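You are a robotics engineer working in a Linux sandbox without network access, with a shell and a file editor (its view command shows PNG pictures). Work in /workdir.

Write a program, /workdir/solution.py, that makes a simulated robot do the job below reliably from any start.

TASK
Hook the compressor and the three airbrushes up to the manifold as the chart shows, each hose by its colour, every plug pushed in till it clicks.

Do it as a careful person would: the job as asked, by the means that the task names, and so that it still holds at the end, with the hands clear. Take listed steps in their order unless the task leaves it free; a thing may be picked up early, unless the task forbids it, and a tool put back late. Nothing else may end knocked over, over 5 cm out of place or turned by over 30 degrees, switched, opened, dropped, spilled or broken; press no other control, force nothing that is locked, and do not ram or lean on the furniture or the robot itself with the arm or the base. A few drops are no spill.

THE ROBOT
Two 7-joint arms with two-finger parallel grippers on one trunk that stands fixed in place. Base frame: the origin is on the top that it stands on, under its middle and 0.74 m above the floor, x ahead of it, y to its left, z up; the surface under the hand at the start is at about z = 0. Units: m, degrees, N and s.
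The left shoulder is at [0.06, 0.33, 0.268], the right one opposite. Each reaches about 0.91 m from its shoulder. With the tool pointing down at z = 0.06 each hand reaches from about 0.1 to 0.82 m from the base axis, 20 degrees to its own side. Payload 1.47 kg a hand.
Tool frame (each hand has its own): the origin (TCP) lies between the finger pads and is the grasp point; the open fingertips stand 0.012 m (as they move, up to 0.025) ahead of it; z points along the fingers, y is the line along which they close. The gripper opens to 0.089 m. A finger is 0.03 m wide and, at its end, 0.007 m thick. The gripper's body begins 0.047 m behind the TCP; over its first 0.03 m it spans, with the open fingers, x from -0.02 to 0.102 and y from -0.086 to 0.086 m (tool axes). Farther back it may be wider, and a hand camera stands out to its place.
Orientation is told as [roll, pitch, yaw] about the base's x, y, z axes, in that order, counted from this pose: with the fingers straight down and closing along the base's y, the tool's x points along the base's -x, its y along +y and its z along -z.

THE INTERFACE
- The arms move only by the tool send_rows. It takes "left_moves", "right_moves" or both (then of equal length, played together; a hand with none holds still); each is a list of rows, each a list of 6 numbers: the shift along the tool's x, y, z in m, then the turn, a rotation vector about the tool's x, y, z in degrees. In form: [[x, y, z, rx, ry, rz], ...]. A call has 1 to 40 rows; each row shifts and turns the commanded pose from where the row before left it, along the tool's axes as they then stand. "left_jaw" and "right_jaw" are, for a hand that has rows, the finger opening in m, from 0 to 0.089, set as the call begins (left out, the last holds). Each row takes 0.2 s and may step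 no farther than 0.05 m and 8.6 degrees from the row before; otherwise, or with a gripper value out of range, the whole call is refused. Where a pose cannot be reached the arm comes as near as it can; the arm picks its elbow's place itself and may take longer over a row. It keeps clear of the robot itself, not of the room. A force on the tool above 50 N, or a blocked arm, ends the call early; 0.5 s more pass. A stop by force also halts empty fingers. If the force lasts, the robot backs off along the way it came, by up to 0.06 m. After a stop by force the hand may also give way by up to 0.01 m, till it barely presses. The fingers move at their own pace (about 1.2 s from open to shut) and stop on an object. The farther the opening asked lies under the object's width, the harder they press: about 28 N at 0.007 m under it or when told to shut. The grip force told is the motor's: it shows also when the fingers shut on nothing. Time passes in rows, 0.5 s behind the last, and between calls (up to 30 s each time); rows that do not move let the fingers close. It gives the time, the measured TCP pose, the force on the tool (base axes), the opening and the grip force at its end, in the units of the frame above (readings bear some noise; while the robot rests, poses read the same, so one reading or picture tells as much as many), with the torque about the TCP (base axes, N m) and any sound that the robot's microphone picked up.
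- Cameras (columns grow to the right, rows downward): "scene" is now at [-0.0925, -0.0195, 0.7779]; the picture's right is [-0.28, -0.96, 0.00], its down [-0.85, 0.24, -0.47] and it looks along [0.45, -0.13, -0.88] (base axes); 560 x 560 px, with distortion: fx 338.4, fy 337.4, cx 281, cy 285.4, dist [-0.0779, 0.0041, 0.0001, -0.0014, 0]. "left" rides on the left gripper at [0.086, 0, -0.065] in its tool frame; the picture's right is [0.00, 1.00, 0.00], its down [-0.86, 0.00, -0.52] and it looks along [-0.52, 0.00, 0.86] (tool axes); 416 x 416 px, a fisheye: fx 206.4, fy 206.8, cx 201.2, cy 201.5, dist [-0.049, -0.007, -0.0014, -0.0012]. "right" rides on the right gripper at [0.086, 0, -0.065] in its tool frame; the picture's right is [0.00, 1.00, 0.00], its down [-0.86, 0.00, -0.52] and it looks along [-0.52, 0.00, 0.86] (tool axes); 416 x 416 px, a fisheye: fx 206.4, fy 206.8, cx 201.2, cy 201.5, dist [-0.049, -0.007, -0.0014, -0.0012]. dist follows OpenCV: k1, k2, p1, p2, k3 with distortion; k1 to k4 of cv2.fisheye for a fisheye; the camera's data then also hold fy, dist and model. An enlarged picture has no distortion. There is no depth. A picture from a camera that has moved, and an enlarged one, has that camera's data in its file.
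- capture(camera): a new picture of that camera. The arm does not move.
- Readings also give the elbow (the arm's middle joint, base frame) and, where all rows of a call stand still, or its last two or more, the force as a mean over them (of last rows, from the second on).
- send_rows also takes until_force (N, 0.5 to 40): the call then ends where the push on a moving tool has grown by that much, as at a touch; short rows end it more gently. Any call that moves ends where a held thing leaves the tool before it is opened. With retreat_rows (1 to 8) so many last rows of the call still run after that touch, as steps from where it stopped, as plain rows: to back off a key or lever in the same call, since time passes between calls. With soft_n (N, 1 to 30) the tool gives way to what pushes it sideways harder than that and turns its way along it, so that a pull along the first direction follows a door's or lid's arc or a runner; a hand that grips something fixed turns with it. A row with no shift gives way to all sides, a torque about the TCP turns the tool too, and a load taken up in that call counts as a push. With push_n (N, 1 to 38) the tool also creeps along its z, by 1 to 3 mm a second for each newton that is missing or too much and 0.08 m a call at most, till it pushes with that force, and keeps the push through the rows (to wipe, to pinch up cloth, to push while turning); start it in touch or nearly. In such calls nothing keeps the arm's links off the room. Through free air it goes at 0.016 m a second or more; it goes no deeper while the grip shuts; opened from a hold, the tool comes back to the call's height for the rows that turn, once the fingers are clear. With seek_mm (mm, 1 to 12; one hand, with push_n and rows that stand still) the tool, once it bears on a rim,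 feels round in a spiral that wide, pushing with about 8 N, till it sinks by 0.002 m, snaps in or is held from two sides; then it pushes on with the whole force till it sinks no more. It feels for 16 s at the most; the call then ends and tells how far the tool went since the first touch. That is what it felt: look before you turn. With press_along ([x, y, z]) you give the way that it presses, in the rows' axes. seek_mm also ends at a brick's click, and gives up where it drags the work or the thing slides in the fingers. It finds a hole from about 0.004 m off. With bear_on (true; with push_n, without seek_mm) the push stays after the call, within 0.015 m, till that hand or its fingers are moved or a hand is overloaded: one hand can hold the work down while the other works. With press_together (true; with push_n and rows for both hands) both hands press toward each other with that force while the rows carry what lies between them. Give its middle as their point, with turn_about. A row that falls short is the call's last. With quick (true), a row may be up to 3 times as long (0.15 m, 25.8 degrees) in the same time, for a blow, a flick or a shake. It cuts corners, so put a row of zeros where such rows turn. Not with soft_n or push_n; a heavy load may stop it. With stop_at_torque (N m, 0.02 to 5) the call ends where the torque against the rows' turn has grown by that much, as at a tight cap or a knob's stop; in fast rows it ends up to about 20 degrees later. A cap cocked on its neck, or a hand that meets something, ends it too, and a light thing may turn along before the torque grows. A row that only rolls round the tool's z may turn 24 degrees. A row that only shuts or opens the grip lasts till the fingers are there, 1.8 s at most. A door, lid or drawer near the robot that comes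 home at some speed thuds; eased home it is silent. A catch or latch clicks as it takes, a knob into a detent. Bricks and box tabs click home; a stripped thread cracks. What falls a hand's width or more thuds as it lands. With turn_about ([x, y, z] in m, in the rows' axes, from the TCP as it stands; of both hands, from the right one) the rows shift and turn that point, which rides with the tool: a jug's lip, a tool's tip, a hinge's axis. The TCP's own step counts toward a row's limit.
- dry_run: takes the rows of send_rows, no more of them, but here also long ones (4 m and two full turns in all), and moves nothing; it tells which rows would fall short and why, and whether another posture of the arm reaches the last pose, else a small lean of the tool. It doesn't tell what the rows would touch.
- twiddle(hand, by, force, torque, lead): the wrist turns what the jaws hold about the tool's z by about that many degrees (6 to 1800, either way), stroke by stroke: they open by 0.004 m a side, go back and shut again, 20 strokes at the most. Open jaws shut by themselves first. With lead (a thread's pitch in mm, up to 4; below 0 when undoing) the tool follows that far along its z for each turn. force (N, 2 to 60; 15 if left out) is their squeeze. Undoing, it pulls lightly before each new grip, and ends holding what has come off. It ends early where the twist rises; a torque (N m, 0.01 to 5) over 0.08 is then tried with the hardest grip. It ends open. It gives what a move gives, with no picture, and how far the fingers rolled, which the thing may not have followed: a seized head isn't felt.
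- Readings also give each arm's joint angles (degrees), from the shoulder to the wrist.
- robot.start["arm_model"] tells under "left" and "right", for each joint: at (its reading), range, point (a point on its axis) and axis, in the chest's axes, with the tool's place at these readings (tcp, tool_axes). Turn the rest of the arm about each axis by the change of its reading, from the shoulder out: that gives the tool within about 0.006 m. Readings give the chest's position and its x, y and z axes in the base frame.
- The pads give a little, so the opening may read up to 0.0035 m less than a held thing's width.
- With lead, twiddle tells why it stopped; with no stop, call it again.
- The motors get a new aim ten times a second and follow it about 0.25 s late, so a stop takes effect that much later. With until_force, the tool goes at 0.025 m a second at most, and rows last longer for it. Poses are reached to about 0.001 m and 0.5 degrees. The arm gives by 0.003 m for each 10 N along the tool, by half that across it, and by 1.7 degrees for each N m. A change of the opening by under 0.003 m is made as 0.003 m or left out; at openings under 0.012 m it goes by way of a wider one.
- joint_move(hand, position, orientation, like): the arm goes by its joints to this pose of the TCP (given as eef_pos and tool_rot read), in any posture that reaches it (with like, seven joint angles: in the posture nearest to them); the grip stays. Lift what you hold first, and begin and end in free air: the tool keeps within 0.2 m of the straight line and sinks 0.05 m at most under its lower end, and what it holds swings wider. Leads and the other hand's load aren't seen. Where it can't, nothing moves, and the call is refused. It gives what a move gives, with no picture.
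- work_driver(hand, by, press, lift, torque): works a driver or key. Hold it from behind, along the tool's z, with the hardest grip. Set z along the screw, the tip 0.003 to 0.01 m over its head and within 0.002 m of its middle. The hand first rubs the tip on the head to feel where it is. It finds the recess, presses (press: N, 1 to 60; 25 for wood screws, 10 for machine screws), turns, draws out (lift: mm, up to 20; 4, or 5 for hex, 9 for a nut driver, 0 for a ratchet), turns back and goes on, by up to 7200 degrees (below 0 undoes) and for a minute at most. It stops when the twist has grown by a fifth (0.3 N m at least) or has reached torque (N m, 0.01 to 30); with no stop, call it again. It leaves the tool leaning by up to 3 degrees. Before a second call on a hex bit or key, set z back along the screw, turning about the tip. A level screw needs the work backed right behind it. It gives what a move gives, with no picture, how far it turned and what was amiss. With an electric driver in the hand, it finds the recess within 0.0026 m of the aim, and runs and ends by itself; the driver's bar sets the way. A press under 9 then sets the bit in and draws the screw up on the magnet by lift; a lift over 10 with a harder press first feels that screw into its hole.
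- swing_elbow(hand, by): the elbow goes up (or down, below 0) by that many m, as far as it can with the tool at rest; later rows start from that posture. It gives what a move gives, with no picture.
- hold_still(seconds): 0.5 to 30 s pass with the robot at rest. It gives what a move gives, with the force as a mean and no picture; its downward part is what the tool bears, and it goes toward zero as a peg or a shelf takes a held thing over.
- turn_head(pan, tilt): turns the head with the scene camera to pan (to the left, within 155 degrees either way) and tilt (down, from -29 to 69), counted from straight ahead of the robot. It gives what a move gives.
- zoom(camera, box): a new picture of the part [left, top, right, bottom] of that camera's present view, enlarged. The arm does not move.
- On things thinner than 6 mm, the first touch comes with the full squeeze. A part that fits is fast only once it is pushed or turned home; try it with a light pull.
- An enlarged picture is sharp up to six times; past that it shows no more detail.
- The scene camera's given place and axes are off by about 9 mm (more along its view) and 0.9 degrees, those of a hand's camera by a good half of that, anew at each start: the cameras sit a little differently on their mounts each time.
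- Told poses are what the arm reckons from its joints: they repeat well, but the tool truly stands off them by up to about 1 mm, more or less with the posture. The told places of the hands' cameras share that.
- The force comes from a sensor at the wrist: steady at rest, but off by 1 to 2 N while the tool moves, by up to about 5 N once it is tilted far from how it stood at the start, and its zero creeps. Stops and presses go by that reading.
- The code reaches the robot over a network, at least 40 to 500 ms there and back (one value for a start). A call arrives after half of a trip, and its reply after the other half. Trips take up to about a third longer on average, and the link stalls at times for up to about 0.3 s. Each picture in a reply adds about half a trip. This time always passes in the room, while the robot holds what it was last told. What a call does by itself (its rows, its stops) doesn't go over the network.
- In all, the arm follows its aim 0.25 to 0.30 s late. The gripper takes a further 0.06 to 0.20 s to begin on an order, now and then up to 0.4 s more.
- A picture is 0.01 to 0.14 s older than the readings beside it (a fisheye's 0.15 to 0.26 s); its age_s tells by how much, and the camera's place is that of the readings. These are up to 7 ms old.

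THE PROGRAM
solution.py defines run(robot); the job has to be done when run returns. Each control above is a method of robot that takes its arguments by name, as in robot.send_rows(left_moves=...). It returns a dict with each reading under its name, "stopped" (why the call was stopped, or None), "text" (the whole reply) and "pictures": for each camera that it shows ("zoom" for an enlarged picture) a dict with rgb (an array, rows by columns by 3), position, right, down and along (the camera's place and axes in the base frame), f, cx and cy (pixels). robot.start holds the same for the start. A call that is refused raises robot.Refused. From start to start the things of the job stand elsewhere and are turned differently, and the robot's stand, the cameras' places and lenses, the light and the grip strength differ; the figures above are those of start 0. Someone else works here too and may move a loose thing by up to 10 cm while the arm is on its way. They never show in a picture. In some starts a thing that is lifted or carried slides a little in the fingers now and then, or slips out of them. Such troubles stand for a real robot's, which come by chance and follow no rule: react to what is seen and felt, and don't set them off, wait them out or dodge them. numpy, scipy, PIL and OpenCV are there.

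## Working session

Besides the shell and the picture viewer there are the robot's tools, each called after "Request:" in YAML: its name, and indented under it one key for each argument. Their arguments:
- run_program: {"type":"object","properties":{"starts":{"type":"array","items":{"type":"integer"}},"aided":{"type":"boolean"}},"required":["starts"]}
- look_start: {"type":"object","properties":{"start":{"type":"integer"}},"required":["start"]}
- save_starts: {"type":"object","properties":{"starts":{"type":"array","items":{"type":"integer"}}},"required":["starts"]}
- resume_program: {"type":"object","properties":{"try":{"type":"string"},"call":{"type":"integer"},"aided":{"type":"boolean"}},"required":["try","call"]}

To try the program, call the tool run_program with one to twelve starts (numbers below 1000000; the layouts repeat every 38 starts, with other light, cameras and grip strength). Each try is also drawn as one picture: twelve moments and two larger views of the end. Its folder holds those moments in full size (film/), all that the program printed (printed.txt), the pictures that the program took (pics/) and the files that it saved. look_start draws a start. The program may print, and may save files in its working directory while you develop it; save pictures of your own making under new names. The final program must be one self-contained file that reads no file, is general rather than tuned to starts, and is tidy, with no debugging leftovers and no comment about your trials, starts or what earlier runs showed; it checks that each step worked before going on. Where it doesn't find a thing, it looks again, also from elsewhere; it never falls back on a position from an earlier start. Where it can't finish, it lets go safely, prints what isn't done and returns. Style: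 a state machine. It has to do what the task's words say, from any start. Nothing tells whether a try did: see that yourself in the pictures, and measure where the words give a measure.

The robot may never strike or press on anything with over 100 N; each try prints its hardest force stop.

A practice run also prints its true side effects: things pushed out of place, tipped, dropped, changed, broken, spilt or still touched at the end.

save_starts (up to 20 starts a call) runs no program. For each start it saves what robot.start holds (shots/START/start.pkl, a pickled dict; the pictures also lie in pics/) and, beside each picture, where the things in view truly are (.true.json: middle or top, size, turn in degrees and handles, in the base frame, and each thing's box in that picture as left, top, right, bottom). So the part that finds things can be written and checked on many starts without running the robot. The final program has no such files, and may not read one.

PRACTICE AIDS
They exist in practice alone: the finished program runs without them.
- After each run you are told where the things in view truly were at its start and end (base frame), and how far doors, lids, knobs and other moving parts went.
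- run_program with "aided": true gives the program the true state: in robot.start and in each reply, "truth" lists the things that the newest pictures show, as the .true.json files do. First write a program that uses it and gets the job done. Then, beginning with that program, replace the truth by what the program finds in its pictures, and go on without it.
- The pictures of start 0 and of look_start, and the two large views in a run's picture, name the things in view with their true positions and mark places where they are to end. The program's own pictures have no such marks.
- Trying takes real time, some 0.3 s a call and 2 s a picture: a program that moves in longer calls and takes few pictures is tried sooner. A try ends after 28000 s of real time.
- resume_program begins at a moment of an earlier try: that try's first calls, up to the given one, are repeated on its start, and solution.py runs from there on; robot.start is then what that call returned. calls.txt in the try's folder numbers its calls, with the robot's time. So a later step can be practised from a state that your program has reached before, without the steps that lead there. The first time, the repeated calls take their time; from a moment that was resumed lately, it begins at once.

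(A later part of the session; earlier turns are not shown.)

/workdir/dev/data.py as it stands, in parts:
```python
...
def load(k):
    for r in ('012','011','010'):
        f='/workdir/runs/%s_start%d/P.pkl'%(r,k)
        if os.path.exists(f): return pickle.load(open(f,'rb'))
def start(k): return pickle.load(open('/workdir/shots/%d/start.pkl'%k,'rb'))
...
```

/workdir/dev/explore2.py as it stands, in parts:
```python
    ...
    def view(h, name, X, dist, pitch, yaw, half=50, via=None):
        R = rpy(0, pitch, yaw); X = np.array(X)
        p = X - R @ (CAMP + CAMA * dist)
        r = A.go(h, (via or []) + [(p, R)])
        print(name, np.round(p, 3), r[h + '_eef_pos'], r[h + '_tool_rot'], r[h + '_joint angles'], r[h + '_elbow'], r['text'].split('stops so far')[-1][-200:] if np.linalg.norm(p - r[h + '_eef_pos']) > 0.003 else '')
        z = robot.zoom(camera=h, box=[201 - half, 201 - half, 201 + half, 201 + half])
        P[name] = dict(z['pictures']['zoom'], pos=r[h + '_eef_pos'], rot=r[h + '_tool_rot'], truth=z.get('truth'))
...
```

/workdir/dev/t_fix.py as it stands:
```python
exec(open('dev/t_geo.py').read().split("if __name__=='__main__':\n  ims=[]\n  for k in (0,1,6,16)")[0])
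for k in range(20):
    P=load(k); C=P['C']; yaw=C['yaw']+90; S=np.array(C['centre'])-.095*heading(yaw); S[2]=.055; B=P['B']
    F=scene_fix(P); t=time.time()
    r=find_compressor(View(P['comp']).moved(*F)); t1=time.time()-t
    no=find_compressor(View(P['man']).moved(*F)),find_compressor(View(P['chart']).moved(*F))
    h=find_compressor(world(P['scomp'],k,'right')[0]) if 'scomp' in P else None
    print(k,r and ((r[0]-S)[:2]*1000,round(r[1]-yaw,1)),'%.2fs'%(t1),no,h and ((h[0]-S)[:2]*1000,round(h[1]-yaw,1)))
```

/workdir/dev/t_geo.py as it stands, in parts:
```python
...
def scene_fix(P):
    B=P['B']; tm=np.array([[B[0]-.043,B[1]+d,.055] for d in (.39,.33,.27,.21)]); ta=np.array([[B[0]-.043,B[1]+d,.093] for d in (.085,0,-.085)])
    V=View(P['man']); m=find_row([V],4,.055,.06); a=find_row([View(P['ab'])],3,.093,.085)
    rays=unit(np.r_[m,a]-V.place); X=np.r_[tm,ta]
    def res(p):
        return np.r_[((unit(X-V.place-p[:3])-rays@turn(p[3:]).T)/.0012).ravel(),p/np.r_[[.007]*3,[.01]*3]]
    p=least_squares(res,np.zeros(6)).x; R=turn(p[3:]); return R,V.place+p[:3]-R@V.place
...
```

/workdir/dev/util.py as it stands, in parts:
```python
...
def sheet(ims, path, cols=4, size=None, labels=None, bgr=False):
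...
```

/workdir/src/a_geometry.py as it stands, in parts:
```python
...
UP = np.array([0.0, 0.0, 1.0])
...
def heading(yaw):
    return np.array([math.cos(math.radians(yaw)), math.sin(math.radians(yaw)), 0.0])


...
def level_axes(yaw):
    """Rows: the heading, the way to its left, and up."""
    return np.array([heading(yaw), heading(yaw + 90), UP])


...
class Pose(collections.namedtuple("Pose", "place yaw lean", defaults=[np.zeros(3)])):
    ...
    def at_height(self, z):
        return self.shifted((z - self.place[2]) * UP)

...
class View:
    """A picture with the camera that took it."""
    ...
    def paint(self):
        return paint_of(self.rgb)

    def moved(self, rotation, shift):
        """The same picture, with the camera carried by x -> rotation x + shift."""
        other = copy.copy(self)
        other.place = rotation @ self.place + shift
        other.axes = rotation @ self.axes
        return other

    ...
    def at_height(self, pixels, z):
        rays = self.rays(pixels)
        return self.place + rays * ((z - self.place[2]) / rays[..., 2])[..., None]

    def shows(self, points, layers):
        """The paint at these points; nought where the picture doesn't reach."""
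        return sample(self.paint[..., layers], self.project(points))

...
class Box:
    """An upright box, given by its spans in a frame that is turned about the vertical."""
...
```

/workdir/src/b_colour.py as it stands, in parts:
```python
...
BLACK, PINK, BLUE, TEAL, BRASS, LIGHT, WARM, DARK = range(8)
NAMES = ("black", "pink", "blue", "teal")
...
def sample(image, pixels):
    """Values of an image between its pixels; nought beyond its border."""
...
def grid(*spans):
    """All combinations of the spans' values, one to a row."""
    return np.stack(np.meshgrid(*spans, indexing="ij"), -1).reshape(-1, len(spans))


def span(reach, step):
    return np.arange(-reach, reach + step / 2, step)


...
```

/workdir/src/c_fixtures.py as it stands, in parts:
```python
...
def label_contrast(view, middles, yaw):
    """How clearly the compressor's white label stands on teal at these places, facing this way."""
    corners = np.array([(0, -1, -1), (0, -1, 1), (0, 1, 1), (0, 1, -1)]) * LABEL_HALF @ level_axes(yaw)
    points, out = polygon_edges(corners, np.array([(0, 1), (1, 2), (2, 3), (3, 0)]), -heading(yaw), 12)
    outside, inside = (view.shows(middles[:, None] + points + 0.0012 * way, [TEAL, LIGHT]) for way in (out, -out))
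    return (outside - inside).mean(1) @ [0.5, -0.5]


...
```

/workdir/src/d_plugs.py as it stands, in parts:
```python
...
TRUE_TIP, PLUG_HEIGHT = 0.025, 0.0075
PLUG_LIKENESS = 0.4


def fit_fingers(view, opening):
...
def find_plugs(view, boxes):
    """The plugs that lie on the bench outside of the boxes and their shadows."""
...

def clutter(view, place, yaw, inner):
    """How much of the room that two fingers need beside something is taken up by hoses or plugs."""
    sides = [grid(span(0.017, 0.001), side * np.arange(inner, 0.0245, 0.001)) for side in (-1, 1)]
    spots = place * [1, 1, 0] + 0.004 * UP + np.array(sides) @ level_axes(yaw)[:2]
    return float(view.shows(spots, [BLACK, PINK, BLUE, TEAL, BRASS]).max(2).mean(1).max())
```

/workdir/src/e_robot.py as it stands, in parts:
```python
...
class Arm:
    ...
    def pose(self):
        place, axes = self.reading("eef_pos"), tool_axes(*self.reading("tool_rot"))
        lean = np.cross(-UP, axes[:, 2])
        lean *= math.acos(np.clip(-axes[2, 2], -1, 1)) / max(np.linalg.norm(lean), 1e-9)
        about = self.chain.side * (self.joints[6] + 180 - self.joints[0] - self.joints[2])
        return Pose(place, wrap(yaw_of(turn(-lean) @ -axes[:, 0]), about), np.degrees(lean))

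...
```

```bash
cd /workdir && python3 - <<'EOF'
s=open('src/c_fixtures.py').read()
s=s.replace('''    return (outside - inside).mean(1) @ [0.5, -0.5]
''','''    edges = ((outside - inside) @ [0.5, -0.5]).reshape(-1, 4, 12).mean(2)
    return np.minimum(edges.mean(1), 2 * edges.min(1) + 0.1)
''')
open('src/c_fixtures.py','w').write(s)

s=open('src/d_plugs.py').read()
s=s[:s.index('def clutter')]
s+='''def clutter(view, pose, inner, outer):
    """How much of the room that the fingers need on either side of a thing is taken up by hoses or plugs."""
    sides = np.array([grid(span(0.017, 0.001), side * np.arange(inner, outer, 0.001)) for side in (-1, 1)])
    spots = pose.at_height(HOSE_HEIGHT).place + sides @ level_axes(pose.yaw)[:2]
    return float(view.shows(spots, [BLACK, PINK, BLUE, TEAL, BRASS]).max(2).mean(1).max())


class TopView(View):
    """What several pictures show on the bench, as seen from straight above."""

    PIXEL, CORNER = 0.002, np.array([-0.1, -0.9])

    def __init__(self, views):
        rows, columns = np.mgrid[:750, :400]
        points = np.dstack([np.dstack([columns, rows]) * self.PIXEL + self.CORNER, np.full(rows.shape, HOSE_HEIGHT)])
        self.paint = np.max([view.shows(points, slice(LIGHT)) for view in views], 0)

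    def project(self, points):
        return (np.asarray(points)[..., :2] - self.CORNER) / self.PIXEL

    def free_room(self, points, without):
        """How far these points lie from the nearest hose but the one of the given colour."""
        taken = ndimage.uniform_filter(np.delete(self.paint[..., :BRASS], without, 2).max(2), 3) > 0.4
        return sample(np.float32(ndimage.distance_transform_edt(~taken)), self.project(points)) * self.PIXEL


def hose_likeness(view, colour, points, yaws):
    """How much a line of this colour and of a hose's width runs through each point at its heading."""
    side = 0.007 * np.stack([-np.sin(np.radians(yaws)), np.cos(np.radians(yaws)), 0 * yaws], -1)
    middle, left, right = (view.shows(points + by * side, colour) for by in (0, 1, -1))
    return middle - 0.5 * np.minimum(left, right) - 0.25 * (left + right)


def trace_hose(view, colour, start, yaw):
    """Follows a hose from a point on; gives points along it, a step apart, and its heading at each."""
    bends = span(16, 4)
    paths, scores = np.array([[np.r_[start[:2], HOSE_HEIGHT, yaw]]]), np.zeros(1)
    best, top = paths[0], 0.0
    for _ in range(round(0.75 / HOSE_STEP)):
        yaws = paths[:, -1, 3:] + bends
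        ways = HOSE_STEP * np.stack([np.cos(np.radians(yaws)), np.sin(np.radians(yaws)), 0 * yaws], -1)
        seen = sum(hose_likeness(view, colour, paths[:, -1:, :3] + share * ways, yaws) for share in (0.5, 1.0)) / 2
        totals = (scores[:, None] + seen - 0.25 - 0.001 * bends ** 2).ravel()
        ends = np.dstack([paths[:, -1:, :3] + ways, yaws]).reshape(-1, 4)
        order = np.argsort(-totals)
        kept = order[np.sort(np.unique(np.round(ends[order] / [0.002, 0.002, 1, 8]), axis=0, return_index=True)[1])[:80]]
        paths, scores = np.concatenate([paths[kept // len(bends)], ends[kept, None]], 1), totals[kept]
        if scores[0] > top:
            best, top = paths[0], scores[0]
        elif scores[0] < top - 2.0:
            break
    return best[:, :3], best[:, 3]


def find_hose(view, colour, near, yaw, reach):
    """The point and heading of the hose that passes within reach of a point, and how like one it looks."""
    across, yaws = grid(span(reach, 0.0005), yaw + span(40, 2)).T
    points = near * [1, 1, 0] + HOSE_HEIGHT * UP + across[:, None] * heading(yaw + 90)
    ways = np.stack([np.cos(np.radians(yaws)), np.sin(np.radians(yaws)), 0 * yaws], -1)
    likeness = np.mean([hose_likeness(view, colour, points + by * ways, yaws) for by in span(0.018, 0.003)], 0)
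    close = (np.abs(across - across[likeness.argmax()]) < 0.004) * np.maximum(likeness - 0.9 * likeness.max(), 1e-9)
    return np.average(points, 0, close), float(np.average(yaws, 0, close)), float(likeness.max())
'''
s=s.replace("PLUG_LIKENESS = 0.4\n","PLUG_LIKENESS = 0.4\nHOSE_HEIGHT, HOSE_STEP = 0.004, 0.008\n")
open('src/d_plugs.py','w').write(s)
EOF
cat > dev/t_trace.py <<'EOF'
exec(open('dev/t_geo.py').read().split("if __name__=='__main__':\n  ims=[]\n  for k in (0,1,6,16)")[0])
ims=[]
for k in (0,1,3,5,6,10,13,14):
    P=load(k); F=scene_fix(P); B=P['B']
    vs=[View(P[n]).moved(*F) for n in 'LR']; t0=time.time(); T=TopView(vs); t1=time.time()-t0
    cols=np.array([(0,0,0),(255,60,120),(40,60,255),(0,170,170),(230,170,0)])
    im=np.uint8(np.clip(255-T.paint@(255-cols)*.5,0,255)); out=[]
    boxes=[Box((B[0]-.043,B[1]),0,(-.0,.3),(-1,1),(0.04,.195))]
    for p in find_plugs(vs[0],boxes):
        t0=time.time(); pts,yaws=trace_hose(T,p.colour,p.place-.026*heading(p.yaw),p.yaw+180); out.append('%s %.2f (%.2fs)'%(NAMES[p.colour],len(pts)*HOSE_STEP+.05,time.time()-t0))
        for u in T.project(pts): cv2.circle(im,(int(u[0]),int(u[1])),1,tuple(int(c) for c in cols[p.colour]),-1)
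    print(k,'%.2f'%t1,out); ims.append(np.ascontiguousarray(im[60:700,80:360].transpose(1,0,2)[::-1,::-1]))
sheet(ims,'v/a.png',cols=2)
EOF
python3 dev/t_fix.py | cut -c1-100 | head -8; python3 dev/t_trace.py
```

```text
0 (array([-1. , -0.3]), -0.3) 0.18s (None, None) None
1 (array([-0.3, -0.7]), 0.5) 0.17s (None, None) (array([  0.8, -23.5]), -5.1)
2 (array([ 0.2, -1.7]), 0.3) 0.17s (None, None) None
3 (array([ 0.1, -1.1]), 0.3) 0.16s (None, None) None
4 (array([ 0.1, -0.5]), 0.7) 0.15s (None, None) None
5 (array([0.3, 1.8]), 1.0) 0.16s (None, None) None
6 (array([0.6, 1.3]), -0.5) 0.16s (None, None) (array([-2.1, 23.2]), 2.2)
7 (array([ 0.7, -1.1]), -0.0) 0.17s (None, None) None
0 0.07 ['pink 0.64 (0.09s)', 'blue 0.64 (0.08s)', 'teal 0.60 (0.08s)', 'black 0.49 (0.07s)']
1 0.05 ['teal 0.57 (0.07s)', 'blue 0.64 (0.09s)', 'pink 0.64 (0.09s)', 'black 0.79 (0.11s)', 'black 0.48 (0.07s)']
3 0.07 ['teal 0.71 (0.10s)', 'pink 0.64 (0.09s)', 'blue 0.64 (0.09s)', 'black 0.48 (0.07s)']
5 0.06 ['blue 0.64 (0.09s)', 'pink 0.64 (0.09s)', 'black 0.49 (0.07s)', 'teal 0.73 (0.10s)', 'black 0.49 (0.07s)', 'black 0.11 (0.01s)']
6 0.06 ['black 0.48 (0.07s)', 'teal 0.64 (0.09s)', 'blue 0.64 (0.09s)', 'pink 0.64 (0.09s)']
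10 0.06 ['pink 0.64 (0.09s)', 'blue 0.64 (0.09s)', 'teal 0.73 (0.10s)', 'black 0.80 (0.10s)', 'black 0.48 (0.07s)']
13 0.06 ['blue 0.64 (0.09s)', 'teal 0.73 (0.10s)', 'pink 0.64 (0.09s)', 'black 0.49 (0.07s)']
14 0.06 ['pink 0.65 (0.09s)', 'black 0.49 (0.07s)', 'blue 0.64 (0.09s)', 'teal 0.67 (0.09s)']
```

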